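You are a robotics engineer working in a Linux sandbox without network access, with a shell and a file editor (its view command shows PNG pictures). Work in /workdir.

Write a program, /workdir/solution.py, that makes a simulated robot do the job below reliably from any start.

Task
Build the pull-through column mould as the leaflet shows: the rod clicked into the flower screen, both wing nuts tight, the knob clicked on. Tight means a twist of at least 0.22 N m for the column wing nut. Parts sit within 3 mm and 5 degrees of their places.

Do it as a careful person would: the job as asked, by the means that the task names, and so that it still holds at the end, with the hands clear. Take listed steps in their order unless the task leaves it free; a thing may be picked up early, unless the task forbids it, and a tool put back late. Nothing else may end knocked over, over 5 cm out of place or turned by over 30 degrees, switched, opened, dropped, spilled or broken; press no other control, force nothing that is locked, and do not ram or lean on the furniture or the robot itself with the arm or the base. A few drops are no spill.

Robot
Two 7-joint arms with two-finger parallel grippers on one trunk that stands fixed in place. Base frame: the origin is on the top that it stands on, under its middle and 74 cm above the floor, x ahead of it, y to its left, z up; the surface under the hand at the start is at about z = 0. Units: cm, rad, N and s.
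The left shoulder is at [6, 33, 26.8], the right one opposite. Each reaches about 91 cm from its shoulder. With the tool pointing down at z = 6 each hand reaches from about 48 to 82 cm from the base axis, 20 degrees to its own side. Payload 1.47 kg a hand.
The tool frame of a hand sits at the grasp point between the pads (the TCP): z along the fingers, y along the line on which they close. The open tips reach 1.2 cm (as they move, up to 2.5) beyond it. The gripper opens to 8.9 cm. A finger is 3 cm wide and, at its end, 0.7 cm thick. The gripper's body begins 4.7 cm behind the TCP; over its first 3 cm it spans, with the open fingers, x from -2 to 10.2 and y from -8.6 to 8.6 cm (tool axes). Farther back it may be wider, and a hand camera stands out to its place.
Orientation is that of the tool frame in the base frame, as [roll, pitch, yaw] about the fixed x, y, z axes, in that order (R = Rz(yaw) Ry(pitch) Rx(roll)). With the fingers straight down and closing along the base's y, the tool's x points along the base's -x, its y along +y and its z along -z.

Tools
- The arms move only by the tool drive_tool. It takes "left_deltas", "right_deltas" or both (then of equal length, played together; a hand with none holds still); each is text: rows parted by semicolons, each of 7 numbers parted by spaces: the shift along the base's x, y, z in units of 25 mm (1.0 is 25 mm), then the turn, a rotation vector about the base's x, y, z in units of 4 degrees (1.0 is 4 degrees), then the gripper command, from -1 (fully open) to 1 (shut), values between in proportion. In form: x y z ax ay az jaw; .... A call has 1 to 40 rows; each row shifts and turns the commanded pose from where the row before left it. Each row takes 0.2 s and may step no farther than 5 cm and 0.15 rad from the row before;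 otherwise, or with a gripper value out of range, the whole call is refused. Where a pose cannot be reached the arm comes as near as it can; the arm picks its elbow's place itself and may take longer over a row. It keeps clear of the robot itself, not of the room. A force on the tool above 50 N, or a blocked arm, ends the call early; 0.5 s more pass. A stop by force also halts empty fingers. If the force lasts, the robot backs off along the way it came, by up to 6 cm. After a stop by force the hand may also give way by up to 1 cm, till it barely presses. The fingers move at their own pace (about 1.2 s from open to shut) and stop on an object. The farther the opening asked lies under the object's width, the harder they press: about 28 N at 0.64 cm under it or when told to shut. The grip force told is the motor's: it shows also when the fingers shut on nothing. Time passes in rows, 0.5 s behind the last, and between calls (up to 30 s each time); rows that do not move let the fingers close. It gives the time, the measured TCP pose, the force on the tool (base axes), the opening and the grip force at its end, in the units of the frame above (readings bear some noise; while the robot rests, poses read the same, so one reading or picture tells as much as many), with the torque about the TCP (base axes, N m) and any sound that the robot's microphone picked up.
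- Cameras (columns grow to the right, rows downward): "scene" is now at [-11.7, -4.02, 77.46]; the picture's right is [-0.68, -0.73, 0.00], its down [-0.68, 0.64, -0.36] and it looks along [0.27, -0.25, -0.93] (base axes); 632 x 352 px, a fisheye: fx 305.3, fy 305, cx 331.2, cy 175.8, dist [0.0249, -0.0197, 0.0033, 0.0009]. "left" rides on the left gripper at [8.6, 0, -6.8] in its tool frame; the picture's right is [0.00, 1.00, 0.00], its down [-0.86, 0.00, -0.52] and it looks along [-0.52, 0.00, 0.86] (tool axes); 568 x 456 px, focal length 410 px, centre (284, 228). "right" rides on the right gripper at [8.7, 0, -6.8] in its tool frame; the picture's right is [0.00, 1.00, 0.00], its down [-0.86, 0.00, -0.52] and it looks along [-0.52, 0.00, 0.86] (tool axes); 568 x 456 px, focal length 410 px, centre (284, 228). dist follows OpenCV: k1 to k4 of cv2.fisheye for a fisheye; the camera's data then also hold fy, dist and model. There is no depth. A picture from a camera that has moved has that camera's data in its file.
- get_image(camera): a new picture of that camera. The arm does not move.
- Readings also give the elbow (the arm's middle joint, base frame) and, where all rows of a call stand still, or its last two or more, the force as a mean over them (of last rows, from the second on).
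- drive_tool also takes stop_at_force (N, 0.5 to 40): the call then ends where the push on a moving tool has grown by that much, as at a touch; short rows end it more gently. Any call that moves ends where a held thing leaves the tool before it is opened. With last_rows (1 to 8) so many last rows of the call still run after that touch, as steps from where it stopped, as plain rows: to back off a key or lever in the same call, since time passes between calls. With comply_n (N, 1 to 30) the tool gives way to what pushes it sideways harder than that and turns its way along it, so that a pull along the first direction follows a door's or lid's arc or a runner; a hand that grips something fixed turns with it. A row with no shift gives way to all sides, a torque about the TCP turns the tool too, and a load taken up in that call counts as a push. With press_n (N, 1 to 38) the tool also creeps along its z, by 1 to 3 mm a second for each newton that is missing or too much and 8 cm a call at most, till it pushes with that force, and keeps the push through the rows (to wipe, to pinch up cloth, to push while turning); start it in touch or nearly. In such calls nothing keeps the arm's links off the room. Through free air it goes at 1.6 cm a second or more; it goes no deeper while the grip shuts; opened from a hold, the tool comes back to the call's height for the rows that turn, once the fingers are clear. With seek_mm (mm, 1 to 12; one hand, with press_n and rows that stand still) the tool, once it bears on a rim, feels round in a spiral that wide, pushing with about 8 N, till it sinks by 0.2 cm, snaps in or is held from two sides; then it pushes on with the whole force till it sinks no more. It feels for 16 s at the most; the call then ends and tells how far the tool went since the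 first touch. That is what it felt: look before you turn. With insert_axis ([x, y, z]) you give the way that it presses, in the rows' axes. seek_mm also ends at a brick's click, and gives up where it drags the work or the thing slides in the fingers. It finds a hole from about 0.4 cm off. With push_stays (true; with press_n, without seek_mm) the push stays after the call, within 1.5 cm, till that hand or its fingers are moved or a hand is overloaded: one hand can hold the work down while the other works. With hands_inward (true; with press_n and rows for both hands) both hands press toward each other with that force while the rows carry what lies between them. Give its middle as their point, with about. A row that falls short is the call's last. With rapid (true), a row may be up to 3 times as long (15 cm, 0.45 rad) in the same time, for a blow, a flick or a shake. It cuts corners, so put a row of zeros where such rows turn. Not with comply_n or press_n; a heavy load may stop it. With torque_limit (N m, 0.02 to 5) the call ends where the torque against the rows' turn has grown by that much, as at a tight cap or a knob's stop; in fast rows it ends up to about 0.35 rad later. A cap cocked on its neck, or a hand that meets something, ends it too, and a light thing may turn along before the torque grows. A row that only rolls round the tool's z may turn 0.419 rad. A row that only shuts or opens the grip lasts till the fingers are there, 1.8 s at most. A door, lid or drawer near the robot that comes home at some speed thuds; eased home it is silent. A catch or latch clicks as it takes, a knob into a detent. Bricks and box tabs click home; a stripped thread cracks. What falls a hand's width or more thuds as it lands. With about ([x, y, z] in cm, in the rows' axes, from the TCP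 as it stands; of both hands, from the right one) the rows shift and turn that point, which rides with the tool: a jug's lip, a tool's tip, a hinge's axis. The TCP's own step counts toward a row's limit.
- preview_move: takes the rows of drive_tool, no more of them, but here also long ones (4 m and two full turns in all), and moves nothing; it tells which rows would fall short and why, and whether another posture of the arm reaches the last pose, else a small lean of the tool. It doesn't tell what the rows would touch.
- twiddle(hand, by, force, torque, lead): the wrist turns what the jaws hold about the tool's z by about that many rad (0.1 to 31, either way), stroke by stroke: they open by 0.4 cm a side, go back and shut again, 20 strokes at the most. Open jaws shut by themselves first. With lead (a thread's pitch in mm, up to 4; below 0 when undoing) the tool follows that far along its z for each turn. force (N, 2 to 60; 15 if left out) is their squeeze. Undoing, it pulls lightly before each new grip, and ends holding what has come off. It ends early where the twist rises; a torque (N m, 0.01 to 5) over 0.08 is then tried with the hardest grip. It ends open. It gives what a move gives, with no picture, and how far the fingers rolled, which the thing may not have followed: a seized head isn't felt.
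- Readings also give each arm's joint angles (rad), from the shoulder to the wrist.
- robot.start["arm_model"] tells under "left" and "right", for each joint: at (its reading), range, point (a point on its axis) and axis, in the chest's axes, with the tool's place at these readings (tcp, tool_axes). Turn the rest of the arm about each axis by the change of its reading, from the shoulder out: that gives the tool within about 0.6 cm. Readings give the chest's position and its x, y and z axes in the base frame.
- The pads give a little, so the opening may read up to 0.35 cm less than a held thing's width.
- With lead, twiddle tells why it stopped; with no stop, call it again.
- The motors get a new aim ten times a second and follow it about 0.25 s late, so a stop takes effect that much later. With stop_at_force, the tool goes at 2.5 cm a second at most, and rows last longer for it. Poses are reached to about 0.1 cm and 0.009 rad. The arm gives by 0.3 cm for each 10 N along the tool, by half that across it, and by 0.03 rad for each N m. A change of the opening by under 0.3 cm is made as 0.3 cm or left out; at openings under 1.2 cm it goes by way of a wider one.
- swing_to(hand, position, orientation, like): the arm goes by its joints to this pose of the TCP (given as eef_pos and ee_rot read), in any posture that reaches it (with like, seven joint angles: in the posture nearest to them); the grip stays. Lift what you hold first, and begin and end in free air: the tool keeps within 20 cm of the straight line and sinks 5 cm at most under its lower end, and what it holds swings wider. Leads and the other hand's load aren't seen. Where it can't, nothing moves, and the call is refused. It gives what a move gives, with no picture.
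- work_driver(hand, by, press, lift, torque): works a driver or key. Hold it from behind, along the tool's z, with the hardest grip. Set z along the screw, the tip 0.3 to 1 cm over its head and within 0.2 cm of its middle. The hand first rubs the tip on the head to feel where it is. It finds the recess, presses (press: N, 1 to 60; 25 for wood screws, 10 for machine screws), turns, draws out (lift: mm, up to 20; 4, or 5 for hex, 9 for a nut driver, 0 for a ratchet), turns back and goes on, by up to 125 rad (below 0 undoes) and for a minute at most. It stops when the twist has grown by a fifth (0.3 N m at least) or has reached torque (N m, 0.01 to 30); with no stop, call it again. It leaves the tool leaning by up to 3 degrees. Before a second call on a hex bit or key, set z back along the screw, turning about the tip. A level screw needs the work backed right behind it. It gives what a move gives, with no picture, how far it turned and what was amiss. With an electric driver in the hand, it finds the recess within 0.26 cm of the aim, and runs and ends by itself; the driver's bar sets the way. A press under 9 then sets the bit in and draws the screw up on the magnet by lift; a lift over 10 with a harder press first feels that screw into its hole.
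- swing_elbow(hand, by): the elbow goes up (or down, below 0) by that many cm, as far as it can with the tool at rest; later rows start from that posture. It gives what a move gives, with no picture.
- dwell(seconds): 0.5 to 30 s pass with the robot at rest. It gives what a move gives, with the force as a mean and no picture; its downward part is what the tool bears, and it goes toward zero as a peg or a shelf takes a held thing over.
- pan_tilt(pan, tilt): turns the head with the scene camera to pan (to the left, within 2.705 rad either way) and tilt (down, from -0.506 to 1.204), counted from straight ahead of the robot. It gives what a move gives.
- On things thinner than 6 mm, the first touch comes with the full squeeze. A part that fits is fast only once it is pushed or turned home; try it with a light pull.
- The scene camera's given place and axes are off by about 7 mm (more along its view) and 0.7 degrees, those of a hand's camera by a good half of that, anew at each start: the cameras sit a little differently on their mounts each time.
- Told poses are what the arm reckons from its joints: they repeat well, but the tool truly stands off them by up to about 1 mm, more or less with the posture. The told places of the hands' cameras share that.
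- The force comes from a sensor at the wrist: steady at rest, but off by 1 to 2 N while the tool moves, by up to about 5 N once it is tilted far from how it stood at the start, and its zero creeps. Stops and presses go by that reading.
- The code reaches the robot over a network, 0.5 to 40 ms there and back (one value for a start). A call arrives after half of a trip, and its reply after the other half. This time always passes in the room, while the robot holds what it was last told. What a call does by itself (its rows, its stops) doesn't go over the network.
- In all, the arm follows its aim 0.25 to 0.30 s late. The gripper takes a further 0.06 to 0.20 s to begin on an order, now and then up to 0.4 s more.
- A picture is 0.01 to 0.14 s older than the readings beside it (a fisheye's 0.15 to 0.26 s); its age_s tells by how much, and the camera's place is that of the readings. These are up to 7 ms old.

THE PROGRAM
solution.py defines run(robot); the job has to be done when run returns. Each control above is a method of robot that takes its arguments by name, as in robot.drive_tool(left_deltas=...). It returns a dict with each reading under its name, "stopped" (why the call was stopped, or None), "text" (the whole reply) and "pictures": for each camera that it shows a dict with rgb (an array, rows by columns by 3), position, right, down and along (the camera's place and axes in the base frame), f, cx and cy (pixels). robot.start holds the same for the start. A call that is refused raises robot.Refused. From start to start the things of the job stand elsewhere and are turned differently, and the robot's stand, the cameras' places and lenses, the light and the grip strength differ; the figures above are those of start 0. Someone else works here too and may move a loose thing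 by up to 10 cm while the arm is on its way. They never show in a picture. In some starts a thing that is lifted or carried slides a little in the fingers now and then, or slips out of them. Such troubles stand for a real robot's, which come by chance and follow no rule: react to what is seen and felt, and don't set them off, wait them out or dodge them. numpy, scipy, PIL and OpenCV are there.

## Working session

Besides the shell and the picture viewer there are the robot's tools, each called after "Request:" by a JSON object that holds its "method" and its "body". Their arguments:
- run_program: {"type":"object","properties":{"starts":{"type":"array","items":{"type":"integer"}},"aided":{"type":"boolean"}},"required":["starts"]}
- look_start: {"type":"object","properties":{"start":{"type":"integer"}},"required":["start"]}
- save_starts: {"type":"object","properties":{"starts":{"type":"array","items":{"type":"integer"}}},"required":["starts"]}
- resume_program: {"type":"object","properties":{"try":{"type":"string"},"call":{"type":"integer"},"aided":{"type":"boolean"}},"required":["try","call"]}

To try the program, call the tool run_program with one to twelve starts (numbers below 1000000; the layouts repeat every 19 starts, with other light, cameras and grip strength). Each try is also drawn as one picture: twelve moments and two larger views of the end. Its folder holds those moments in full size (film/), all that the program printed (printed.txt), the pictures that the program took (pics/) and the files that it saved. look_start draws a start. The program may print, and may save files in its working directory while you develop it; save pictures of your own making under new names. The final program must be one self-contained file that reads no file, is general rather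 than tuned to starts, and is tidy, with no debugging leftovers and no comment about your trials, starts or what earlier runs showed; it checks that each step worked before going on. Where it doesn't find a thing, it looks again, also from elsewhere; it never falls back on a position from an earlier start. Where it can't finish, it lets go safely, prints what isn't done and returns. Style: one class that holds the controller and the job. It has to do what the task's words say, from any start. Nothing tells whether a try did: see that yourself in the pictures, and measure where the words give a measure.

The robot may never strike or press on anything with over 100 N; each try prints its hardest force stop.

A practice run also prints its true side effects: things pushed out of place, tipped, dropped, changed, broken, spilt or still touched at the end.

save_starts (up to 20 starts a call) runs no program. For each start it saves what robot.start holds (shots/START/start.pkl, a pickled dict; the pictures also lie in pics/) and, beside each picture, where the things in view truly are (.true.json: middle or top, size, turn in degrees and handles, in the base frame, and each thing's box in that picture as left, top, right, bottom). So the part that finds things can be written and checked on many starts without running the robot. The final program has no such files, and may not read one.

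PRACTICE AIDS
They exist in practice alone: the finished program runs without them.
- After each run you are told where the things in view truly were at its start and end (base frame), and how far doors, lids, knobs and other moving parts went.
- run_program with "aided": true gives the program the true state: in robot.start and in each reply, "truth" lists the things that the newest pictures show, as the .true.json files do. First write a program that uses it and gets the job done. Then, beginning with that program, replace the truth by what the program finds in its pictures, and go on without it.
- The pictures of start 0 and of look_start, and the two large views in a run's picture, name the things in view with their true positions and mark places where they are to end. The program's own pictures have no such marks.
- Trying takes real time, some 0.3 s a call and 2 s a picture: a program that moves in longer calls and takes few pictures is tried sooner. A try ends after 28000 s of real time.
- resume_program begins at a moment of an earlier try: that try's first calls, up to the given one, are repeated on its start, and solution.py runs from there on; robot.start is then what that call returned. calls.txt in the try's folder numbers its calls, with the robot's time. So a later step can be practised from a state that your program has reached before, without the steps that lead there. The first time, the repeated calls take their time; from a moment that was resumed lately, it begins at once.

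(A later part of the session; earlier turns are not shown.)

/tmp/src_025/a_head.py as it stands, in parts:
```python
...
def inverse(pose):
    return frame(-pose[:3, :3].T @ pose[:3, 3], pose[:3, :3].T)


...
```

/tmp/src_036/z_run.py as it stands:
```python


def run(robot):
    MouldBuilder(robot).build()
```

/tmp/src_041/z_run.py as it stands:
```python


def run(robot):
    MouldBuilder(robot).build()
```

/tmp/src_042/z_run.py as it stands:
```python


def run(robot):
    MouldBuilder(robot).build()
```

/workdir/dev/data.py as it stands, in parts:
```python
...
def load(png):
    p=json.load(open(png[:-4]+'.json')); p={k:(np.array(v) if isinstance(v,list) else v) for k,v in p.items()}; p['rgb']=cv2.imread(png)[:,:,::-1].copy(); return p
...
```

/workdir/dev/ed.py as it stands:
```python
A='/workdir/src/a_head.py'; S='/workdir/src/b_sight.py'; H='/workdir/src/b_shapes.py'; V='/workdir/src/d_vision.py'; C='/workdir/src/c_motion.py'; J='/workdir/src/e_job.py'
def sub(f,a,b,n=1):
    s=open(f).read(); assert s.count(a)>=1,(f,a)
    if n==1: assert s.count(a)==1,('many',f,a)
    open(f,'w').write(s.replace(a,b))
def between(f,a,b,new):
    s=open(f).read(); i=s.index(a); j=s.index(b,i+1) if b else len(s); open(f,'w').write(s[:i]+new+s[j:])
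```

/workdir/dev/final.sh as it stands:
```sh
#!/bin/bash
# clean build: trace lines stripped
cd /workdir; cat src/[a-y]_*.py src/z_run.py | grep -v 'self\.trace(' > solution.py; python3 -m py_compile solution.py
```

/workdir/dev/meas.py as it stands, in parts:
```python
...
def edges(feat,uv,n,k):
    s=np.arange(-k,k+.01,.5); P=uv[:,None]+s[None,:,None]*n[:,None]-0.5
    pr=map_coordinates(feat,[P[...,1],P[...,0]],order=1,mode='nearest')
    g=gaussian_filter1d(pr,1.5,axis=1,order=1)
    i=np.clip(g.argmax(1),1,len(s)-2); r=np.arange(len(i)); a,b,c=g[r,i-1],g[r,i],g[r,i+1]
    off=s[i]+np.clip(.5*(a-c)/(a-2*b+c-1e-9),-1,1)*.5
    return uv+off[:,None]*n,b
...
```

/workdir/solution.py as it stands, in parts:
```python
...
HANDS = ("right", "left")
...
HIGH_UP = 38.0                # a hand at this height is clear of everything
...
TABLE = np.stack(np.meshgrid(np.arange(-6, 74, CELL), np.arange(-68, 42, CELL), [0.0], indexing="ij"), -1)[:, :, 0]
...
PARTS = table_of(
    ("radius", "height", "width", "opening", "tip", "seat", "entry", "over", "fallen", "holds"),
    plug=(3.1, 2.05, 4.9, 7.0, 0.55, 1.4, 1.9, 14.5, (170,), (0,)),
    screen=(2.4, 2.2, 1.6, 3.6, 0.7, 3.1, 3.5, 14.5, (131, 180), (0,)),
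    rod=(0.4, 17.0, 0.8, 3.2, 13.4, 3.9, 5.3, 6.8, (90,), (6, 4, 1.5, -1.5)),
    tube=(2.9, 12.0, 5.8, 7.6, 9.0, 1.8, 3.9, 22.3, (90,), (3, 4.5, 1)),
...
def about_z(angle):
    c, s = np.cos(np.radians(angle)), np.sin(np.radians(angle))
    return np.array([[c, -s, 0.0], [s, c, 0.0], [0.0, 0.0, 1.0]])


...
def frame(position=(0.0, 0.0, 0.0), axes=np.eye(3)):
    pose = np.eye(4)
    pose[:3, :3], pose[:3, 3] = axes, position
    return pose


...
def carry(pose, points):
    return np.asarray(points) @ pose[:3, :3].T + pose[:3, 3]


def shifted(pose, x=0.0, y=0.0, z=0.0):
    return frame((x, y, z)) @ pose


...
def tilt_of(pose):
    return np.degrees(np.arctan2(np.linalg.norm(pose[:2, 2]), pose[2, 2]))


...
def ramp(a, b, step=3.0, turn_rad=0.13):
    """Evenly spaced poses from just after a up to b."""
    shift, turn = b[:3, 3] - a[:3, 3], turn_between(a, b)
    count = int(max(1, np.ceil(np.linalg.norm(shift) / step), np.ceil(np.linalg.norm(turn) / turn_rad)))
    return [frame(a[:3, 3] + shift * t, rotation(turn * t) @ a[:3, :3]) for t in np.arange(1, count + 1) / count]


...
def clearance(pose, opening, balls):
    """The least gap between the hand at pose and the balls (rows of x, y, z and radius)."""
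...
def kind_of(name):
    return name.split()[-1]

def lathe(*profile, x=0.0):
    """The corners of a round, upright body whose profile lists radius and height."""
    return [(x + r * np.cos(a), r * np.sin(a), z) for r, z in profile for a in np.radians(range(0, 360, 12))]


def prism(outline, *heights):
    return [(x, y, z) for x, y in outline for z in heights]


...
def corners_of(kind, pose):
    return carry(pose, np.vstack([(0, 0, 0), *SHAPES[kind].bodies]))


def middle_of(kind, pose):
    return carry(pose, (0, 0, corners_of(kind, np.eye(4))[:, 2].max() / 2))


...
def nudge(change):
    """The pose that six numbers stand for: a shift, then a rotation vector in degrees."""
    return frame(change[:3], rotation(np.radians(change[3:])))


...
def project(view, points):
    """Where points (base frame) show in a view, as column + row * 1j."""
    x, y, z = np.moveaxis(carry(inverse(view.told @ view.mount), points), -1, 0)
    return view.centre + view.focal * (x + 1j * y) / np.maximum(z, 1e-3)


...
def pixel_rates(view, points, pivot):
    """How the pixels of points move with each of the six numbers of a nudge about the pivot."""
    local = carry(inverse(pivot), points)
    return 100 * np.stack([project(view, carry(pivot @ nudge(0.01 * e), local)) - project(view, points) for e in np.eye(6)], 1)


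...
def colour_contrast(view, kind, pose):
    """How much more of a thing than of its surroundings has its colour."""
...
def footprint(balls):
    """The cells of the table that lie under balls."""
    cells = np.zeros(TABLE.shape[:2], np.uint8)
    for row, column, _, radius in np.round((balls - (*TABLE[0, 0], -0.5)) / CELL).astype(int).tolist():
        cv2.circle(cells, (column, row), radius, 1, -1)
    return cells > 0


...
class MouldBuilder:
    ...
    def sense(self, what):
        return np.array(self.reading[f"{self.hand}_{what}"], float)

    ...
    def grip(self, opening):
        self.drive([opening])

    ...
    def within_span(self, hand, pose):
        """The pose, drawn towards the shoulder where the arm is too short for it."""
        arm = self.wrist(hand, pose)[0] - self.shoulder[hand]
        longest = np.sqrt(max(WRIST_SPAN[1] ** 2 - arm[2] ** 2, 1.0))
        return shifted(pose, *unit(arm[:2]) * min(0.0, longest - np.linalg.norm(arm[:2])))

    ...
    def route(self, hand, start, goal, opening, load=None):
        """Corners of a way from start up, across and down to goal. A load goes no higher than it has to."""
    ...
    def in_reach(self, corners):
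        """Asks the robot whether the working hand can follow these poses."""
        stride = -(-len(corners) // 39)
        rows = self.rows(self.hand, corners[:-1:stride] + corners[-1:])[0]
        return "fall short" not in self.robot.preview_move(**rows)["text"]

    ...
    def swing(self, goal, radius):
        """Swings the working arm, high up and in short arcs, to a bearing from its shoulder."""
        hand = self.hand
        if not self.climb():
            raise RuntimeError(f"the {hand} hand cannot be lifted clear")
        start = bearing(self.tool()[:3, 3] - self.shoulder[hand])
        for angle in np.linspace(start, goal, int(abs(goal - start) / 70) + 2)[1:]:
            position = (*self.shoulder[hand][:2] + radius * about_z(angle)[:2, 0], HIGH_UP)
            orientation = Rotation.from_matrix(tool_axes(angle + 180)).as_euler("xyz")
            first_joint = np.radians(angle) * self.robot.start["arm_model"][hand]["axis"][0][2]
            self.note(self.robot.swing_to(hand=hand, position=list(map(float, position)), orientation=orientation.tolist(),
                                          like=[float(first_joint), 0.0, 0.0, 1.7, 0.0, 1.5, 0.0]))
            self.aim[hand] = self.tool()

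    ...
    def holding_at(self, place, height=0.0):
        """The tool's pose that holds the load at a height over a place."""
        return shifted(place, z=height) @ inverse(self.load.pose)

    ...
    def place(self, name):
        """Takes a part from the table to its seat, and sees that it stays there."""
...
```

```bash
cd /workdir; awk 'length>120{print FILENAME":"FNR": "$0}' src/*.py
```

```text
src/a_head.py:80: PROBES = [(0, 0)] + [(r * np.cos(a), r * np.sin(a)) for r in (0.17, 0.36, 0.55) for a in np.radians((0, 180, 60, 240, 120, 300))]
src/b_shapes.py:19:                 edges.append((*hull.points[np.delete(hull.simplices[face], corner)], normals, normals[0] @ normals[1] < 0.6))
src/b_shapes.py:53:         "knob": shape([lathe((1.22, 0), (1.22, 1.9)), lathe((0.9, 0.8), (1.22, 1.38), (1.34, 1.94), (1.17, 2.5), (0.83, 2.8))],
src/b_shapes.py:55:         "finger": shape([prism(product((-1.6, 1.6), (0, 0.8)), -4.0, 0.1), prism(product((-1.6, 1.6), (0, 1.5)), -4.0, -1.1),
src/b_shapes.py:99:     """Tool poses that pinch a part at two contacts and keep off the table, each with the contacts' margin on the pads."""
src/b_sight.py:29:     return (np.minimum(pixels.real, columns - 1 - pixels.real) > margin) & (np.minimum(pixels.imag, rows - 1 - pixels.imag) > margin)
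src/b_sight.py:51:             result |= np.where(rate < 0, crossing, 0).max(1, initial=0) < np.where(rate > 0, crossing, 1).min(1, initial=1)
src/b_sight.py:70:     return 100 * np.stack([project(view, carry(pivot @ nudge(0.01 * e), local)) - project(view, points) for e in np.eye(6)], 1)
src/b_sight.py:157:             cv2.fillConvexPoly(mask, cv2.convexHull(np.c_[pixels.real, pixels.imag].clip(-2e4, 2e4).round().astype(np.int32)), 1)
src/b_sight.py:282:                for tilt in (0, *PARTS[kind].fallen) for turn in range(0, 360 if tilt else 180, 45 if kind == "knob" else 90)]
src/c_motion.py:13:         self.columns = np.array([(x, y, z, 6.3) for x, y, _ in (chest, *self.shoulder.values()) for z in range(0, 30, 4)])
src/c_motion.py:72:         if self.load and (self.sense("width") < self.load.width - 0.55 or "left the tool" in str(self.reading["stopped"])):
src/c_motion.py:164:         count = int(max(change[0] / 3, np.radians(change[1]) * max(a[0], b[0]) / 3, change[2] / 15, *change[3:] * 6)) + 2
src/c_motion.py:175:         balls = balls[distance.cdist([pose[:2, 3]], balls[:, :2])[0] < 8 + np.linalg.norm(points[:, :2] - pose[:2, 3], axis=1).max()]
src/c_motion.py:180:         return pose[2, 3] + max(np.max(tops + 2.5 - points[:, 2]), np.sqrt(cramped) - arm[2] if cramped > 0 else -np.inf)
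src/c_motion.py:228:         """Lifts the hand straight up, and points it down where that is not enough; False where it does not get there."""
src/c_motion.py:232:                 steps = [self.within_span(self.hand, pose) for pose in ramp(start, frame((*start[:2, 3], height), axes))]
src/c_motion.py:250:             self.note(self.robot.swing_to(hand=hand, position=list(map(float, position)), orientation=orientation.tolist(),
src/c_motion.py:255:         return min(HANDS, key=lambda hand: np.linalg.norm(place[:2] - self.shoulder[hand][:2]) + 15.0 * (hand != self.hand))
src/d_vision.py:76:         self.off_table = wide | (np.abs(TABLE[..., 0] - 27.5) > 30) | footprint(np.vstack([self.columns, self.leaflets]))
src/d_vision.py:95:                     found.append((np.mean([share * colour_contrast(view, kind, fit) for view, fit, share in fits]), pose))
src/d_vision.py:129:         play = np.array({"rod": (0.1, 0.1, 0, 4, 4, 0), "nut": (0.3, 0.3, 0.6, 0, 0, 90)}.get(kind, (0.3, 0.3, 0, 0, 0, 0)))
src/d_vision.py:238:         reaches = [(0, 0, slide, 0, 0, 0) for slide in (0.2, 1.0, 3.0)] + [(0, 0, 0.4, 0, 3, turn), (0, 0, 1.2, 0, 8, turn)]
src/e_job.py:37:                         cost = 0.1 * tilt_of(stood) + 0.2 * tipping * part.height + 3 * corners_of(kind, stood)[:, 2].min()
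src/e_job.py:38:                         cost += np.sum((leans / 30) ** 2) + later + 4 / margin + 12 * abs(slant) + leans[0] * (kind == "rod")
src/e_job.py:93:                     if min(clearance(corner, grip.opening, balls) for corner in way[-5:] + descent) > 0.2 and self.in_reach(way):
src/e_job.py:144:         self.load = SimpleNamespace(name=name, width=grip.width, pose=shifted(pose, y=-middle_of(kind_of(name), pose)[1]))
src/e_job.py:183:             if np.isfinite(cost) and self.in_reach(self.route(hand, self.aim[hand], self.holding_at(place), opening, self.load)):
src/e_job.py:251:             self.push(26.0, 4.0 if name == "rod" else 0.6)    # a rod that slides in the fingers comes up against the palm
```

```bash
cd /workdir/dev; python3 - <<'E'
from ed import *
sub(A,"PROBES = [(0, 0)] + [(r * np.cos(a), r * np.sin(a)) for r in (0.17, 0.36, 0.55) for a in np.radians((0, 180, 60, 240, 120, 300))]",
"PROBES = [(0, 0)] + [r * about_z(a)[:2, 0] for r in (0.17, 0.36, 0.55) for a in (0, 180, 60, 240, 120, 300)]".replace("r * about_z(a)[:2, 0] for r in (0.17, 0.36, 0.55) for a in (0, 180, 60, 240, 120, 300)","(r * np.cos(a), r * np.sin(a))\n                     for r in (0.17, 0.36, 0.55) for a in np.radians((0, 180, 60, 240, 120, 300))"))
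sub(H,'''                edges.append((*hull.points[np.delete(hull.simplices[face], corner)], normals, normals[0] @ normals[1] < 0.6))''',
'''                ends = hull.points[np.delete(hull.simplices[face], corner)]
                edges.append((*ends, normals, normals[0] @ normals[1] < 0.6))''')
sub(H,'''(1.22, 1.9)), lathe((0.9, 0.8)''','''(1.22, 1.9)),
                       lathe((0.9, 0.8)''')
sub(H,'''-4.0, 0.1), prism(''','''-4.0, 0.1),
                         prism(''')
sub(H,"each with the contacts' margin on the pads.","each with its margin on the pads.")
sub(S,'''    return (np.minimum(pixels.real, columns - 1 - pixels.real) > margin) & (np.minimum(pixels.imag, rows - 1 - pixels.imag) > margin)''',
'''    return np.min([pixels.real, columns - 1 - pixels.real, pixels.imag, rows - 1 - pixels.imag], 0) > margin''')
sub(S,'''            result |= np.where(rate < 0, crossing, 0).max(1, initial=0) < np.where(rate > 0, crossing, 1).min(1, initial=1)''',
'''            enters = np.where(rate < 0, crossing, 0).max(1, initial=0)
            result |= enters < np.where(rate > 0, crossing, 1).min(1, initial=1)''')
sub(S,'''    local = carry(inverse(pivot), points)
    return 100 * np.stack([project(view, carry(pivot @ nudge(0.01 * e), local)) - project(view, points) for e in np.eye(6)], 1)''',
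'''    local, pixels = carry(inverse(pivot), points), project(view, points)
    return 100 * np.stack([project(view, carry(pivot @ nudge(0.01 * e), local)) - pixels for e in np.eye(6)], 1)''')
sub(S,'''            cv2.fillConvexPoly(mask, cv2.convexHull(np.c_[pixels.real, pixels.imag].clip(-2e4, 2e4).round().astype(np.int32)), 1)''',
'''            corners = np.c_[pixels.real, pixels.imag].clip(-2e4, 2e4).round().astype(np.int32)
            cv2.fillConvexPoly(mask, cv2.convexHull(corners), 1)''')
sub(S,'''               for tilt in (0, *PARTS[kind].fallen) for turn in range(''','''               for tilt in (0, *PARTS[kind].fallen)
               for turn in range(''')
sub(C,'''for x, y, _ in (chest, *self.shoulder.values()) for z in range(0, 30, 4)])''','''for x, y, _ in (chest, *self.shoulder.values())
                                 for z in range(0, 30, 4)])''')
sub(C,'''        if self.load and (self.sense("width") < self.load.width - 0.55 or "left the tool" in str(self.reading["stopped"])):''',
'''        gone = "left the tool" in str(self.reading["stopped"])
        if self.load and (gone or self.sense("width") < self.load.width - 0.55):''')
sub(C,'''        count = int(max(change[0] / 3, np.radians(change[1]) * max(a[0], b[0]) / 3, change[2] / 15, *change[3:] * 6)) + 2''',
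'''        length = max(change[0], np.radians(change[1]) * max(a[0], b[0]))
        count = int(max(length / 3, change[2] / 15, *change[3:] * 6)) + 2''')
sub(C,'''        balls = balls[distance.cdist([pose[:2, 3]], balls[:, :2])[0] < 8 + np.linalg.norm(points[:, :2] - pose[:2, 3], axis=1).max()]''',
'''        reach = np.linalg.norm(points[:, :2] - pose[:2, 3], axis=1).max() + 8.0
        balls = balls[np.linalg.norm(balls[:, :2] - pose[:2, 3], axis=1) < reach]''')
sub(C,'''        return pose[2, 3] + max(np.max(tops + 2.5 - points[:, 2]), np.sqrt(cramped) - arm[2] if cramped > 0 else -np.inf)''',
'''        unfolded = np.sqrt(cramped) - arm[2] if cramped > 0 else -np.inf
        return pose[2, 3] + max(np.max(tops + 2.5 - points[:, 2]), unfolded)''')
sub(C,"and points it down where that is not enough; False where it does not get there.","and points it down where that is not enough; False where it stays low.")
sub(C,'''                steps = [self.within_span(self.hand, pose) for pose in ramp(start, frame((*start[:2, 3], height), axes))]''',
'''                goal = frame((*start[:2, 3], height), axes)
                steps = [self.within_span(self.hand, pose) for pose in ramp(start, goal)]''')
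sub(C,'''            position = (*self.shoulder[hand][:2] + radius * about_z(angle)[:2, 0], HIGH_UP)
            orientation''','''            position = np.r_[self.shoulder[hand][:2] + radius * about_z(angle)[:2, 0], HIGH_UP]
            orientation''')
sub(C,"position=list(map(float, position))","position=position.tolist()")
sub(C,'''        return min(HANDS, key=lambda hand: np.linalg.norm(place[:2] - self.shoulder[hand][:2]) + 15.0 * (hand != self.hand))''',
'''        return min(HANDS, key=lambda h: np.linalg.norm(place[:2] - self.shoulder[h][:2]) + 15.0 * (h != self.hand))''')
sub(V,'''        self.off_table = wide | (np.abs(TABLE[..., 0] - 27.5) > 30) | footprint(np.vstack([self.columns, self.leaflets]))''',
'''        beyond = np.abs(TABLE[..., 0] - 27.5) > 30
        self.off_table = wide | beyond | footprint(np.vstack([self.columns, self.leaflets]))''')
sub(V,'''                    found.append((np.mean([share * colour_contrast(view, kind, fit) for view, fit, share in fits]), pose))''',
'''                    scores = [share * colour_contrast(view, kind, fit) for view, fit, share in fits]
                    found.append((np.mean(scores), pose))''')
sub(V,'''        play = np.array({"rod": (0.1, 0.1, 0, 4, 4, 0), "nut": (0.3, 0.3, 0.6, 0, 0, 90)}.get(kind, (0.3, 0.3, 0, 0, 0, 0)))''',
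'''        plays = {"rod": (0.1, 0.1, 0, 4, 4, 0), "nut": (0.3, 0.3, 0.6, 0, 0, 90)}
        play = np.array(plays.get(kind, (0.3, 0.3, 0, 0, 0, 0)))''')
sub(V,'''        reaches = [(0, 0, slide, 0, 0, 0) for slide in (0.2, 1.0, 3.0)] + [(0, 0, 0.4, 0, 3, turn), (0, 0, 1.2, 0, 8, turn)]''',
'''        reaches = [(0, 0, slide, 0, 0, 0) for slide in (0.2, 1.0, 3.0)]
        reaches += [(0, 0, 0.4, 0, 3, turn), (0, 0, 1.2, 0, 8, turn)]''')
sub(J,'''                        cost = 0.1 * tilt_of(stood) + 0.2 * tipping * part.height + 3 * corners_of(kind, stood)[:, 2].min()
                        cost += np.sum((leans / 30) ** 2) + later + 4 / margin + 12 * abs(slant) + leans[0] * (kind == "rod")
''','''                        drop = corners_of(kind, stood)[:, 2].min()
                        cost = 0.1 * tilt_of(stood) + 0.2 * tipping * part.height + 3 * drop + later + 4 / margin
                        cost += np.sum((leans / 30) ** 2) + 12 * abs(slant) + leans[0] * (kind == "rod")
''')
sub(J,'''                    if min(clearance(corner, grip.opening, balls) for corner in way[-5:] + descent) > 0.2 and self.in_reach(way):''',
'''                    gap = min(clearance(corner, grip.opening, balls) for corner in way[-5:] + descent)
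                    if gap > 0.2 and self.in_reach(way):''')
sub(J,'''        self.load = SimpleNamespace(name=name, width=grip.width, pose=shifted(pose, y=-middle_of(kind_of(name), pose)[1]))''',
'''        centred = shifted(pose, y=-middle_of(kind_of(name), pose)[1])
        self.load = SimpleNamespace(name=name, width=grip.width, pose=centred)''')
sub(J,'''            if np.isfinite(cost) and self.in_reach(self.route(hand, self.aim[hand], self.holding_at(place), opening, self.load)):''',
'''            goal = self.holding_at(place)
            if np.isfinite(cost) and self.in_reach(self.route(hand, self.aim[hand], goal, opening, self.load)):''')
sub(J,"# a rod that slides in the fingers comes up against the palm","# a rod that slides in the fingers meets the palm")
E
./final.sh; cd ..; awk 'length>120{print FILENAME":"FNR": "$0}' solution.py; python3 - <<'E'
import ast,re
s=open('/workdir/solution.py').read(); t=ast.parse(s)
names=[n.name for n in ast.walk(t) if isinstance(n,ast.FunctionDef)]+[x.id for n in t.body if isinstance(n,ast.Assign) for x in n.targets]
print([n for n in names if len(re.findall(r'\b'+n+r'\b',s))<2])
E
cp -r src /tmp/src_045
```

```text
['run', '__init__']
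```

Request:
{"method": "run_program", "body": {"starts": [112,113,114,115,116,117,118,119,120,121,122,123]}}

```text
start 112: the program ran to its end; ended at 817 s after 602 calls; force stops 0; side effects: none; picture: runs/045_start112/film.png
truly, at the start (base frame, cm): column mould base middle [43.8, -33.6, 8.5], turned -79.0 degrees; silicone end plug middle [35.6, 7.2, 1.0], turned 145.0 degrees; flower screen middle [47.8, -3.2, 1.1], turned -160.0 degrees; mould tube middle [28.9, -5.2, 6.0], turned -137.0 degrees; guide bar middle [27.8, -22.2, 0.6], turned 177.0 degrees; pull rod middle [41.4, -12.5, 9.0], turned -80.0 degrees; pull knob middle [14.6, -24.5, 1.4], turned 73.0 degrees; column wing nut middle [31.5, -31.3, 1.0], turned -3.0 degrees; rod rest middle [41.4, -12.5, 1.8], turned -80.0 degrees; column mould leaflet middle [64.2, -20.0, 13.3], turned -90.0 degrees; letter e block middle [29.8, 22.0, 1.2], turned -90.0 degrees; letter k block middle [23.3, 16.5, 1.2], turned 90.0 degrees; soap stamp leaflet middle [56.7, 33.5, 13.3], turned -90.0 degrees; letter o block middle [23.3, 22.0, 1.2], turned -90.0 degrees
truly, at the end (base frame, cm): column mould base middle [43.8, -33.5, 8.5], turned -80.0 degrees; silicone end plug middle [43.8, -33.6, 2.4], turned 35.0 degrees; flower screen middle [43.8, -33.5, 4.2], turned -136.0 degrees; mould tube middle [43.8, -33.6, 7.8], turned 113.0 degrees; guide bar middle [43.8, -33.5, 14.4], turned 100.0 degrees; pull rod middle [43.8, -33.5, 12.3], turned -114.0 degrees; pull knob middle [43.8, -33.5, 20.8], turned 23.0 degrees; column wing nut middle [44.8, -39.5, 16.0], turned -96.0 degrees; column wing nut middle [42.8, -27.6, 16.0], turned -94.0 degrees; column mould leaflet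 middle [64.2, -20.0, 13.3], turned -90.0 degrees; rod rest middle [41.4, -12.5, 1.8], turned -80.0 degrees; holder arm middle [35.3, 73.3, 0.7], turned 180.0 degrees; blender stand base middle [36.8, 94.7, 1.5], turned -90.0 degrees
The mould is built.

start 113: the program ran to its end; ended at 798 s after 588 calls; force stops 0; side effects: none; picture: runs/045_start113/film.png
truly, at the start (base frame, cm): column mould base middle [15.3, 1.2, 8.5], turned 3.0 degrees; silicone end plug middle [16.7, -15.0, 1.0], turned -30.0 degrees; flower screen middle [13.5, 11.3, 1.1], turned 156.0 degrees; mould tube middle [39.4, 6.6, 6.0], turned -106.0 degrees; guide bar middle [35.3, -32.2, 0.6], turned -159.0 degrees; pull rod middle [28.3, -8.8, 9.0], turned -79.0 degrees; pull knob middle [14.7, -24.0, 1.4], turned 90.0 degrees; column wing nut middle [41.5, -21.0, 1.0], turned -48.0 degrees; column wing nut middle [36.1, -24.7, 1.0], turned -34.0 degrees; column mould leaflet middle [57.4, -15.5, 13.3], turned -93.0 degrees; rod rest middle [28.3, -8.8, 1.8], turned -79.0 degrees
truly, at the end (base frame, cm): column mould base middle [15.4, 0.8, 8.5], turned -2.0 degrees; silicone end plug middle [15.5, 0.7, 2.4], turned -63.0 degrees; flower screen middle [15.5, 0.8, 4.2], turned 106.0 degrees; mould tube middle [15.4, 0.8, 7.8], turned 11.0 degrees; guide bar middle [15.5, 0.7, 14.4], turned -2.0 degrees; pull rod middle [15.5, 0.8, 12.3], turned -54.0 degrees; pull knob middle [15.5, 0.8, 20.8], turned 7.0 degrees; column wing nut middle [21.4, 0.5, 16.0], turned 160.0 degrees; column wing nut middle [9.4, 1.0, 16.0], turned 136.0 degrees; rod rest middle [28.4, -8.8, 1.8], turned -79.0 degrees
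The mould is built.

start 114: the program ran to its end; ended at 800 s after 588 calls; force stops 0; side effects: none; picture: runs/045_start114/film.png
truly, at the start (base frame, cm): column mould base middle [38.9, -21.6, 8.5], turned -66.0 degrees; silicone end plug middle [14.7, -19.4, 1.0], turned 129.0 degrees; flower screen middle [24.1, -10.0, 1.1], turned 160.0 degrees; mould tube middle [38.2, 9.7, 6.0], turned -138.0 degrees; guide bar middle [39.7, -39.1, 0.6], turned -5.0 degrees; pull rod middle [38.5, -3.7, 9.0], turned -62.0 degrees; pull knob middle [50.2, -24.6, 1.4], turned -151.0 degrees; column wing nut middle [19.4, -32.5, 1.0], turned -132.0 degrees; rod rest middle [38.5, -3.7, 1.8], turned -62.0 degrees; column mould leaflet middle [63.2, -25.2, 13.3], turned -90.0 degrees; letter i block middle [29.8, 16.5, 1.2], turned -90.0 degrees; letter k block middle [23.3, 16.5, 1.2], turned 90.0 degrees; letter e block middle [29.8, 22.0, 1.2], turned -90.0 degrees; letter o block middle [23.3, 22.0, 1.2], turned -90.0 degrees; soap stamp leaflet middle [56.7, 33.5, 13.3], turned -90.0 degrees
truly, at the end (base frame, cm): column mould base middle [38.6, -22.0, 8.5], turned -72.0 degrees; silicone end plug middle [38.6, -22.0, 2.4], turned 162.0 degrees; flower screen middle [38.6, -22.0, 4.2], turned 119.0 degrees; mould tube middle [38.6, -22.0, 7.8], turned -179.0 degrees; guide bar middle [38.6, -22.0, 14.4], turned -72.0 degrees; pull rod middle [38.6, -22.0, 12.3], turned -58.0 degrees; pull knob middle [38.6, -22.0, 20.8], turned -170.0 degrees; column wing nut middle [36.7, -16.3, 16.0], turned 124.0 degrees; column wing nut middle [40.5, -27.7, 16.0], turned 105.0 degrees; column mould leaflet middle [63.2, -25.2, 13.3], turned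 -90.0 degrees; rod rest middle [38.5, -3.7, 1.8], turned -62.0 degrees; holder arm middle [35.3, 73.3, 0.7], turned -180.0 degrees; blender stand base middle [36.8, 94.8, 1.5], turned -90.0 degrees
The mould is built.

start 115: the program ran to its end; ended at 918 s after 685 calls; force stops 0; side effects: none; picture: runs/045_start115/film.png
truly, at the start (base frame, cm): column mould base middle [36.6, -22.1, 8.5], turned -94.0 degrees; silicone end plug middle [12.0, -19.5, 1.0], turned 147.0 degrees; flower screen middle [48.6, -20.4, 1.1], turned -41.0 degrees; mould tube middle [31.7, 10.9, 6.0], turned 99.0 degrees; guide bar middle [47.1, -43.4, 0.6], turned 178.0 degrees; pull rod middle [33.2, -3.1, 9.0], turned -92.0 degrees; pull knob middle [47.6, -13.2, 1.4], turned -4.0 degrees; column wing nut middle [26.7, -36.3, 1.0], turned -150.0 degrees; column wing nut middle [26.6, -9.5, 1.0], turned -167.0 degrees; column mould leaflet middle [65.1, -14.3, 13.3], turned -90.0 degrees; rod rest middle [33.2, -3.1, 1.8], turned -92.0 degrees; letter i block middle [29.8, 16.5, 1.2], turned -90.0 degrees; letter e block middle [29.8, 22.0, 1.2], turned -90.0 degrees; letter k block middle [23.3, 16.5, 1.2], turned 90.0 degrees; soap stamp leaflet middle [56.7, 33.5, 13.3], turned -90.0 degrees; letter o block middle [23.3, 22.0, 1.2], turned -90.0 degrees
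truly, at the end (base frame, cm): column mould base middle [36.6, -22.2, 8.5], turned -95.0 degrees; silicone end plug middle [36.6, -22.1, 2.4], turned 80.0 degrees; flower screen middle [36.5, -22.1, 4.2], turned -50.0 degrees; mould tube middle [36.6, -22.1, 7.8], turned 66.0 degrees; guide bar middle [36.5, -22.1, 14.4], turned -96.0 degrees; pull rod middle [36.5, -22.1, 12.3], turned -114.0 degrees; pull knob middle [36.5, -22.1, 20.8], turned -24.0 degrees; column wing nut middle [36.0, -28.1, 16.0], turned -85.0 degrees; column wing nut middle [37.1, -16.2, 16.0], turned 117.0 degrees; column mould leaflet middle [65.1, -14.3, 13.3], turned -90.0 degrees; rod rest middle [33.2, -3.1, 1.8], turned -92.0 degrees
Trying again: the bar slipped out of the fingers.
Trying again: the bar slipped out of the fingers.
The mould is built.

start 116: the program ran to its end; ended at 701 s after 539 calls; force stops 0; side effects: none; picture: runs/045_start116/film.png
truly, at the start (base frame, cm): column mould base middle [32.0, -8.8, 8.5], turned 126.0 degrees; silicone end plug middle [39.7, 21.3, 1.0], turned 64.0 degrees; flower screen middle [32.3, 5.3, 1.1], turned -157.0 degrees; mould tube middle [30.5, 16.0, 6.0], turned 14.0 degrees; guide bar middle [15.6, -24.4, 0.6], turned -175.0 degrees; pull rod middle [45.2, -3.9, 9.0], turned -100.0 degrees; pull knob middle [36.1, -22.7, 1.4], turned -157.0 degrees; column wing nut middle [46.9, -13.2, 1.0], turned 148.0 degrees; column wing nut middle [14.7, -6.0, 1.0], turned -23.0 degrees; rod rest middle [45.2, -3.9, 1.8], turned -100.0 degrees; column mould leaflet middle [64.5, -12.1, 13.3], turned -92.0 degrees; letter k block middle [23.3, 26.5, 1.2], turned 90.0 degrees
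truly, at the end (base frame, cm): column mould base middle [31.8, -9.1, 8.5], turned 120.0 degrees; silicone end plug middle [31.8, -9.1, 2.4], turned -26.0 degrees; flower screen middle [31.8, -9.1, 4.2], turned -127.0 degrees; mould tube middle [31.8, -9.1, 7.8], turned 59.0 degrees; guide bar middle [31.8, -9.1, 14.4], turned -60.0 degrees; pull rod middle [31.8, -9.1, 12.3], turned -100.0 degrees; pull knob middle [31.8, -9.1, 20.8], turned -171.0 degrees; column wing nut middle [34.8, -14.3, 16.0], turned -18.0 degrees; column wing nut middle [28.8, -3.9, 16.0], turned -15.0 degrees; rod rest middle [45.1, -3.9, 1.8], turned -100.0 degrees; kaolin dose jar middle [36.3, 71.5, 2.8], turned -90.0 degrees; column mould leaflet middle [64.5, -12.1, 13.3], turned -92.0 degrees
The mould is built.

start 117: the program ran to its end; ended at 840 s after 607 calls; force stops 0; side effects: none; picture: runs/045_start117/film.png
truly, at the start (base frame, cm): column mould base middle [31.8, -7.7, 8.5], turned -12.0 degrees; silicone end plug middle [28.1, 7.3, 1.0], turned 78.0 degrees; flower screen middle [36.9, 3.4, 1.1], turned -78.0 degrees; mould tube middle [32.8, 17.4, 6.0], turned 138.0 degrees; guide bar middle [34.3, -28.2, 0.6], turned 32.0 degrees; pull rod middle [45.9, 2.4, 9.0], turned -100.0 degrees; pull knob middle [45.2, -12.1, 1.4], turned 97.0 degrees; column wing nut middle [20.4, -35.9, 1.0], turned -84.0 degrees; column wing nut middle [43.7, -20.0, 1.0], turned 19.0 degrees; column mould leaflet middle [61.3, -7.9, 13.3], turned -89.0 degrees; rod rest middle [45.9, 2.4, 1.8], turned -100.0 degrees; letter i block middle [29.8, 26.5, 1.2], turned -90.0 degrees
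truly, at the end (base frame, cm): column mould base middle [31.9, -8.2, 8.5], turned -17.0 degrees; silicone end plug middle [31.9, -8.2, 2.4], turned -11.0 degrees; flower screen middle [31.9, -8.3, 4.2], turned -109.0 degrees; mould tube middle [31.9, -8.3, 7.8], turned 76.0 degrees; guide bar middle [31.9, -8.2, 14.4], turned -17.0 degrees; pull rod middle [31.9, -8.3, 12.3], turned -100.0 degrees; pull knob middle [31.9, -8.3, 20.8], turned 5.0 degrees; column wing nut middle [37.6, -9.9, 16.0], turned -34.0 degrees; column wing nut middle [26.2, -6.5, 16.0], turned -34.0 degrees; rod rest middle [45.9, 2.4, 1.8], turned -100.0 degrees; column mould leaflet middle [61.3, -7.9, 13.3], turned -89.0 degrees; holder arm middle [35.3, 83.3, 0.7], turned -180.0 degrees; kaolin dose jar middle [36.3, 71.5, 2.8], turned -90.0 degrees
The mould is built.

start 118: the program ran to its end; ended at 935 s after 685 calls; force stops 0; side effects: none; picture: runs/045_start118/film.png
truly, at the start (base frame, cm): column mould base middle [13.1, -14.5, 8.5], turned 170.0 degrees; silicone end plug middle [32.7, 6.2, 1.0], turned -44.0 degrees; flower screen middle [38.8, -18.8, 1.1], turned -66.0 degrees; mould tube middle [18.0, 12.1, 6.0], turned 114.0 degrees; guide bar middle [37.3, -38.6, 0.6], turned -165.0 degrees; pull rod middle [32.9, -3.1, 9.0], turned -114.0 degrees; column wing nut middle [17.3, -29.9, 1.0], turned 95.0 degrees; column mould leaflet middle [58.5, -12.1, 13.3], turned -92.0 degrees; rod rest middle [32.9, -3.1, 1.8], turned -114.0 degrees; letter i block middle [24.8, 21.5, 1.2], turned -90.0 degrees
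truly, at the end (base frame, cm): column mould base middle [13.1, -14.6, 8.5], turned 166.0 degrees; silicone end plug middle [13.1, -14.7, 2.4], turned -176.0 degrees; flower screen middle [13.1, -14.6, 4.2], turned -51.0 degrees; mould tube middle [13.0, -14.7, 7.8], turned -137.0 degrees; guide bar middle [13.0, -14.6, 14.4], turned 165.0 degrees; pull rod middle [13.1, -14.6, 12.3], turned -143.0 degrees; pull knob middle [13.1, -14.6, 20.8], turned -168.0 degrees; column wing nut middle [7.3, -13.1, 16.0], turned 143.0 degrees; column wing nut middle [18.9, -16.1, 16.0], turned -153.0 degrees; rod rest middle [32.9, -3.1, 1.8], turned -114.0 degrees
The mould is built.

start 119: the program ran to its end; ended at 711 s after 537 calls; force stops 0; side effects: none; picture: runs/045_start119/film.png
truly, at the start (base frame, cm): column mould base middle [39.9, -26.8, 8.5], turned 3.0 degrees; silicone end plug middle [22.5, 0.1, 1.0], turned 57.0 degrees; flower screen middle [39.7, -14.7, 1.1], turned 140.0 degrees; mould tube middle [40.8, 9.3, 6.0], turned 36.0 degrees; guide bar middle [17.0, -16.7, 0.6], turned 141.0 degrees; pull rod middle [37.8, -0.5, 9.0], turned -76.0 degrees; pull knob middle [44.0, -37.4, 1.4], turned -139.0 degrees; column wing nut middle [50.3, -11.8, 1.0], turned 150.0 degrees; column wing nut middle [32.8, -38.9, 1.0], turned 23.0 degrees; rod rest middle [37.8, -0.5, 1.8], turned -76.0 degrees; column mould leaflet middle [64.9, -22.1, 13.3], turned -90.0 degrees; letter k block middle [23.3, 21.5, 1.2], turned 90.0 degrees; letter e block middle [29.8, 27.0, 1.2], turned -90.0 degrees
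truly, at the end (base frame, cm): column mould base middle [39.9, -26.8, 8.5], turned 1.0 degrees; silicone end plug middle [39.8, -26.8, 2.4], turned 29.0 degrees; flower screen middle [39.8, -26.9, 4.2], turned 141.0 degrees; mould tube middle [39.8, -26.9, 7.8], turned -8.0 degrees; guide bar middle [39.9, -26.8, 14.4], turned -180.0 degrees; pull rod middle [39.8, -26.9, 12.3], turned -120.0 degrees; pull knob middle [39.8, -26.9, 20.8], turned -109.0 degrees; column wing nut middle [45.9, -26.8, 16.0], turned -77.0 degrees; column wing nut middle [33.9, -26.9, 16.0], turned -61.0 degrees; column mould leaflet middle [64.9, -22.1, 13.3], turned -90.0 degrees
The mould is built.

start 120: the program ran to its end; ended at 809 s after 594 calls; force stops 0; side effects: none; picture: runs/045_start120/film.png
truly, at the start (base frame, cm): column mould base middle [26.5, -33.4, 8.5], turned 174.0 degrees; silicone end plug middle [12.1, -16.0, 1.0], turned 86.0 degrees; flower screen middle [33.9, 2.4, 1.1], turned 98.0 degrees; mould tube middle [24.1, 1.6, 6.0], turned -114.0 degrees; pull rod middle [37.2, -6.9, 9.0], turned -126.0 degrees; pull knob middle [39.5, -39.3, 1.4], turned 133.0 degrees; column wing nut middle [37.9, -22.7, 1.0], turned 35.0 degrees; column wing nut middle [26.1, -10.8, 1.0], turned -98.0 degrees; column mould leaflet middle [58.2, -30.3, 13.3], turned -87.0 degrees; rod rest middle [37.2, -6.9, 1.8], turned -126.0 degrees; soap stamp leaflet middle [51.7, 28.5, 13.3], turned -90.0 degrees; letter i block middle [24.8, 11.5, 1.2], turned -90.0 degrees; letter e block middle [24.8, 17.0, 1.2], turned -90.0 degrees; letter k block middle [18.3, 11.5, 1.2], turned 90.0 degrees; letter o block middle [18.3, 17.0, 1.2], turned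 -90.0 degrees
truly, at the end (base frame, cm): column mould base middle [26.4, -34.2, 8.5], turned 160.0 degrees; silicone end plug middle [26.4, -34.2, 2.4], turned 82.0 degrees; flower screen middle [26.4, -34.2, 4.2], turned 3.0 degrees; mould tube middle [26.5, -34.2, 7.8], turned -104.0 degrees; guide bar middle [26.4, -34.3, 14.4], turned 160.0 degrees; pull rod middle [26.4, -34.2, 12.3], turned 172.0 degrees; pull knob middle [26.4, -34.2, 20.8], turned -172.0 degrees; column wing nut middle [32.1, -36.3, 16.0], turned -82.0 degrees; column wing nut middle [20.8, -32.2, 16.0], turned 104.0 degrees; blender stand base middle [31.8, 89.8, 1.5], turned -90.0 degrees; column mould leaflet middle [58.2, -30.3, 13.3], turned -87.0 degrees
The mould is built.

start 121: the program ran to its end; ended at 1090 s after 774 calls; force stops 0; side effects: st wedge tipped; st wedge was pushed out of place; picture: runs/045_start121/film.png
truly, at the start (base frame, cm): column mould base middle [40.3, -19.6, 8.5], turned 38.0 degrees; silicone end plug middle [16.4, -7.9, 1.0], turned 84.0 degrees; flower screen middle [43.9, 7.5, 1.1], turned -50.0 degrees; mould tube middle [34.5, -2.4, 6.0], turned -20.0 degrees; guide bar middle [24.1, -38.1, 0.6], turned -31.0 degrees; pull rod middle [42.6, -5.6, 9.0], turned -91.0 degrees; pull knob middle [34.1, -33.4, 1.4], turned 84.0 degrees; column wing nut middle [45.6, -34.8, 1.0], turned 149.0 degrees; rod rest middle [42.6, -5.6, 1.8], turned -91.0 degrees; column mould leaflet middle [64.3, -17.9, 13.3], turned -90.0 degrees; letter i block middle [29.8, 16.5, 1.2], turned -90.0 degrees; letter k block middle [23.3, 16.5, 1.2], turned 90.0 degrees; letter e block middle [29.8, 22.0, 1.2], turned -90.0 degrees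; letter o block middle [23.3, 22.0, 1.2], turned -90.0 degrees
truly, at the end (base frame, cm): column mould base middle [40.6, -20.0, 8.5], turned 31.0 degrees; silicone end plug middle [40.6, -20.0, 2.4], turned 85.0 degrees; flower screen middle [40.6, -20.0, 4.2], turned -124.0 degrees; mould tube middle [40.6, -20.0, 7.8], turned 119.0 degrees; guide bar middle [40.6, -20.0, 14.4], turned -149.0 degrees; pull rod middle [40.6, -20.0, 12.3], turned -105.0 degrees; pull knob middle [40.6, -20.0, 20.8], turned 99.0 degrees; column wing nut middle [35.4, -23.0, 16.0], turned 121.0 degrees; column wing nut middle [45.7, -16.9, 16.0], turned 116.0 degrees; column mould leaflet middle [64.3, -17.9, 13.3], turned -90.0 degrees; rod rest middle [42.7, -5.6, 1.8], turned -92.0 degrees; blender stand base middle [36.8, 94.7, 1.5], turned -90.0 degrees
Trying again: the tube slipped out of the fingers.
Trying again: the tube slipped out of the fingers.
The mould is built.

start 122: the program ran to its end; ended at 808 s after 604 calls; force stops 0; side effects: none; picture: runs/045_start122/film.png
truly, at the start (base frame, cm): column mould base middle [34.0, -26.9, 8.5], turned -108.0 degrees; silicone end plug middle [9.8, -11.2, 1.0], turned 79.0 degrees; flower screen middle [13.7, -25.2, 1.1], turned -65.0 degrees; mould tube middle [30.2, 3.7, 6.0], turned 36.0 degrees; guide bar middle [46.1, -37.6, 0.6], turned 98.0 degrees; pull rod middle [42.7, -10.4, 9.0], turned -97.0 degrees; pull knob middle [16.5, -17.6, 1.4], turned 12.0 degrees; column wing nut middle [23.1, -31.4, 1.0], turned -96.0 degrees; rod rest middle [42.7, -10.4, 1.8], turned -97.0 degrees; column mould leaflet middle [59.9, -25.1, 13.3], turned -91.0 degrees; letter e block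 middle [24.8, 17.0, 1.2], turned -90.0 degrees; soap stamp leaflet middle [51.7, 28.5, 13.3], turned -90.0 degrees; letter k block middle [18.3, 11.5, 1.2], turned 90.0 degrees
truly, at the end (base frame, cm): column mould base middle [33.9, -26.9, 8.5], turned -111.0 degrees; silicone end plug middle [34.0, -26.9, 2.4], turned 29.0 degrees; flower screen middle [34.0, -26.9, 4.2], turned -130.0 degrees; mould tube middle [34.0, -26.9, 7.8], turned 27.0 degrees; guide bar middle [34.0, -26.9, 14.4], turned -111.0 degrees; pull rod middle [34.0, -26.9, 12.3], turned -124.0 degrees; pull knob middle [34.0, -26.9, 20.8], turned -29.0 degrees; column wing nut middle [31.8, -32.5, 16.0], turned -83.0 degrees; column wing nut middle [36.1, -21.3, 16.0], turned -53.0 degrees; column mould leaflet middle [59.9, -25.1, 13.3], turned -91.0 degrees; blender stand base middle [31.8, 89.8, 1.5], turned -90.0 degrees; rod rest middle [42.7, -10.4, 1.8], turned -97.0 degrees; stand blender shaft middle [21.8, 110.0, 9.0], turned -90.0 degrees
Trying again: the bar slipped out of the fingers.
The mould is built.

start 123: the program ran to its end; ended at 778 s after 573 calls; force stops 0; side effects: none; picture: runs/045_start123/film.png
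truly, at the start (base frame, cm): column mould base middle [19.9, -8.6, 8.5], turned -100.0 degrees; silicone end plug middle [35.4, -21.9, 1.0], turned -57.0 degrees; flower screen middle [44.8, -29.6, 1.1], turned -70.0 degrees; mould tube middle [36.8, 15.3, 6.0], turned 87.0 degrees; guide bar middle [29.5, -30.4, 0.6], turned -172.0 degrees; pull rod middle [45.1, 0.5, 9.0], turned -103.0 degrees; pull knob middle [46.4, -11.6, 1.4], turned 79.0 degrees; column wing nut middle [16.0, -28.3, 1.0], turned -67.0 degrees; column wing nut middle [44.8, -5.2, 1.0], turned -16.0 degrees; column mould leaflet middle [63.8, -13.1, 13.3], turned -89.0 degrees; rod rest middle [45.1, 0.5, 1.8], turned -103.0 degrees
truly, at the end (base frame, cm): column mould base middle [20.2, -8.6, 8.5], turned -108.0 degrees; silicone end plug middle [20.2, -8.6, 2.4], turned 31.0 degrees; flower screen middle [20.2, -8.6, 4.2], turned -58.0 degrees; mould tube middle [20.2, -8.6, 7.8], turned 114.0 degrees; guide bar middle [20.2, -8.5, 14.4], turned -108.0 degrees; pull rod middle [20.2, -8.6, 12.3], turned -91.0 degrees; pull knob middle [20.2, -8.6, 20.8], turned 76.0 degrees; column wing nut middle [18.4, -14.3, 16.0], turned 166.0 degrees; column wing nut middle [22.1, -2.9, 16.0], turned -26.0 degrees; kaolin dose jar middle [36.3, 71.5, 2.8], turned -90.0 degrees
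The mould is built.
```

```bash
cd /workdir; cp solution.py /tmp/solution_045.py; ls runs/045_start121/pics | grep png | tr '\n' ' ' | cut -c1-300; grep get_image runs/045_start121/calls.txt | awk '{printf "%d:%s ",NR,$2}'; cat dev/mont.py
```

```text
000_left.png 000_right.png 000_scene.png 013_right.png 016_right.png 021_right.png 024_right.png 029_right.png 032_right.png 040_right.png 045_right.png 050_right.png 055_right.png 064_right.png 070_right.png 075_right.png 081_right.png 086_right.png 100_right.png 108_right.png 113_right.png 118_rig
1:18.8 2:21.6 3:25.6 4:28.2 5:32.1 6:34.7 7:47.9 8:53.3 9:58.7 10:64.1 11:79.3 12:83.1 13:87.5 14:93.5 15:100.5 16:112.5 17:120.4 18:124.4 19:128.3 20:134.2 21:140.6 22:146.8 23:152.3 24:157.2 25:161.2 26:166.7 27:169.3 28:184.1 29:190.3 30:196.5 31:200.3 32:207.6 33:210.0 34:220.0 35:222.4 36:225.6 37:228.0 38:231.0 39:233.4 40:237.1 41:239.5 42:242.6 43:245.1 44:269.1 45:273.4 46:277.8 47:282.0 48:298.1 49:302.3 50:307.7 51:314.5 52:330.8 53:339.3 54:348.4 55:350.8 56:361.8 57:366.0 58:371.4 59:376.8 60:393.2 61:401.2 62:434.0 63:436.4 64:446.1 65:450.3 66:454.5 67:459.9 68:471.0 69:475.6 70:479.5 71:485.8 72:495.3 73:503.3 74:512.0 75:518.9 76:522.8 77:529.1 78:531.8 79:547.5 80:574.1 81:578.1 82:582.0 83:591.0 84:593.7 85:603.7 86:607.3 87:827.9 88:834.6 89:840.2 90:844.1 91:848.4 92:851.1 93:858.2 94:861.8 95:1048.3 96:1056.1 97:1063.4 98:1067.2 99:1071.7 100:1074.5 101:1088.6 import sys,glob
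from PIL import Image, ImageDraw
# usage: mont.py cols scale rot files...
cols=int(sys.argv[1]); sc=float(sys.argv[2]); rot=int(sys.argv[3]); fs=sys.argv[4:]
ims=[Image.open(f).convert('RGB').rotate(rot,expand=True) for f in fs]
ims=[i.resize((int(i.width*sc),int(i.height*sc)),Image.LANCZOS) for i in ims]
w=max(i.width for i in ims); h=max(i.height for i in ims)
W=Image.new('RGB',(w*cols,h*((len(ims)+cols-1)//cols)))
for k,i in enumerate(ims):
    ImageDraw.Draw(i).text((2,2),fs[k].split('/')[-1],fill=(255,255,0))
    W.paste(i,(w*(k%cols),h*(k//cols)))
W.save('/workdir/dev/m.png')
```

View /workdir/runs/045_start121/film.png

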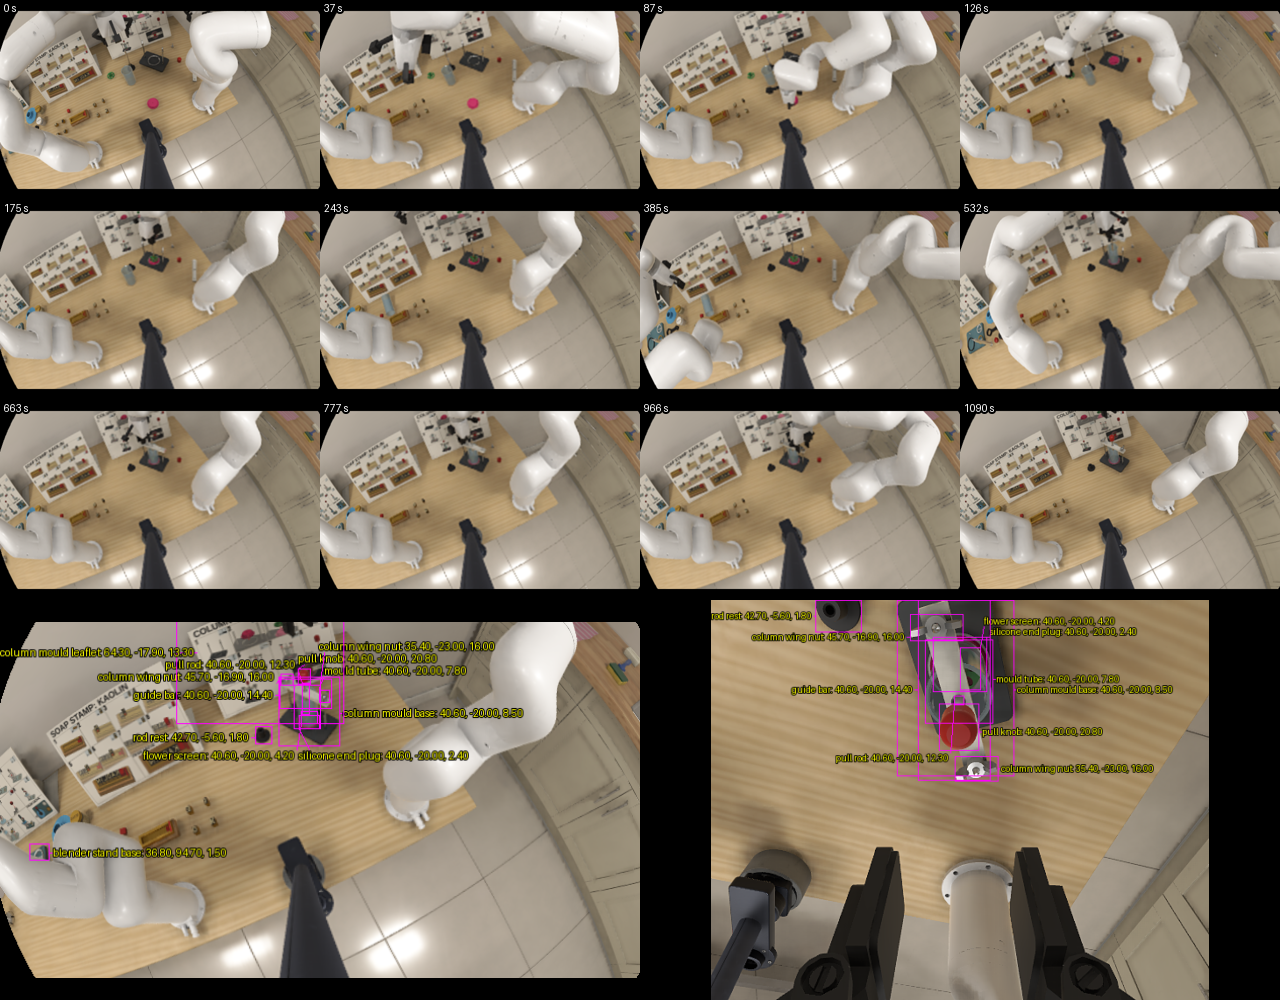

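```bash
cd /workdir; F=($(ls runs/045_start121/pics/*.png | tail -n +4)); python3 dev/mont.py 3 0.6 0 ${F[26]} ${F[47]} ${F[52]} ${F[55]} ${F[59]} ${F[60]} && echo ok; sed -n '168,182p' runs/045_start121/calls.txt | tr '\n' ';'; grep -n "16[69].[0-9] s\|17[0-9].[0-9] s" runs/045_start121/calls.txt | tr '\n' ';'
```

```text
ok
168 200.3 s get_image;169 200.5 s preview_move;170 202.6 s drive_tool;171 203.8 s drive_tool;172 205.4 s drive_tool;173 206.8 s drive_tool;174 207.6 s drive_tool;175 207.6 s get_image;176 209.2 s drive_tool;177 210.0 s drive_tool;178 210.0 s get_image;179 213.5 s drive_tool;180 216.1 s drive_tool;181 218.0 s drive_tool;182 219.2 s swing_elbow;132:132 166.6 s drive_tool;133:133 166.7 s get_image;136:136 169.2 s drive_tool;137:137 169.3 s get_image;138:138 170.3 s drive_tool;139:139 171.1 s drive_tool;140:140 171.9 s drive_tool;141:141 175.0 s drive_tool;142:142 176.2 s drive_tool;143:143 177.4 s drive_tool;144:144 178.6 s drive_tool;145:145 179.7 s drive_tool;
```

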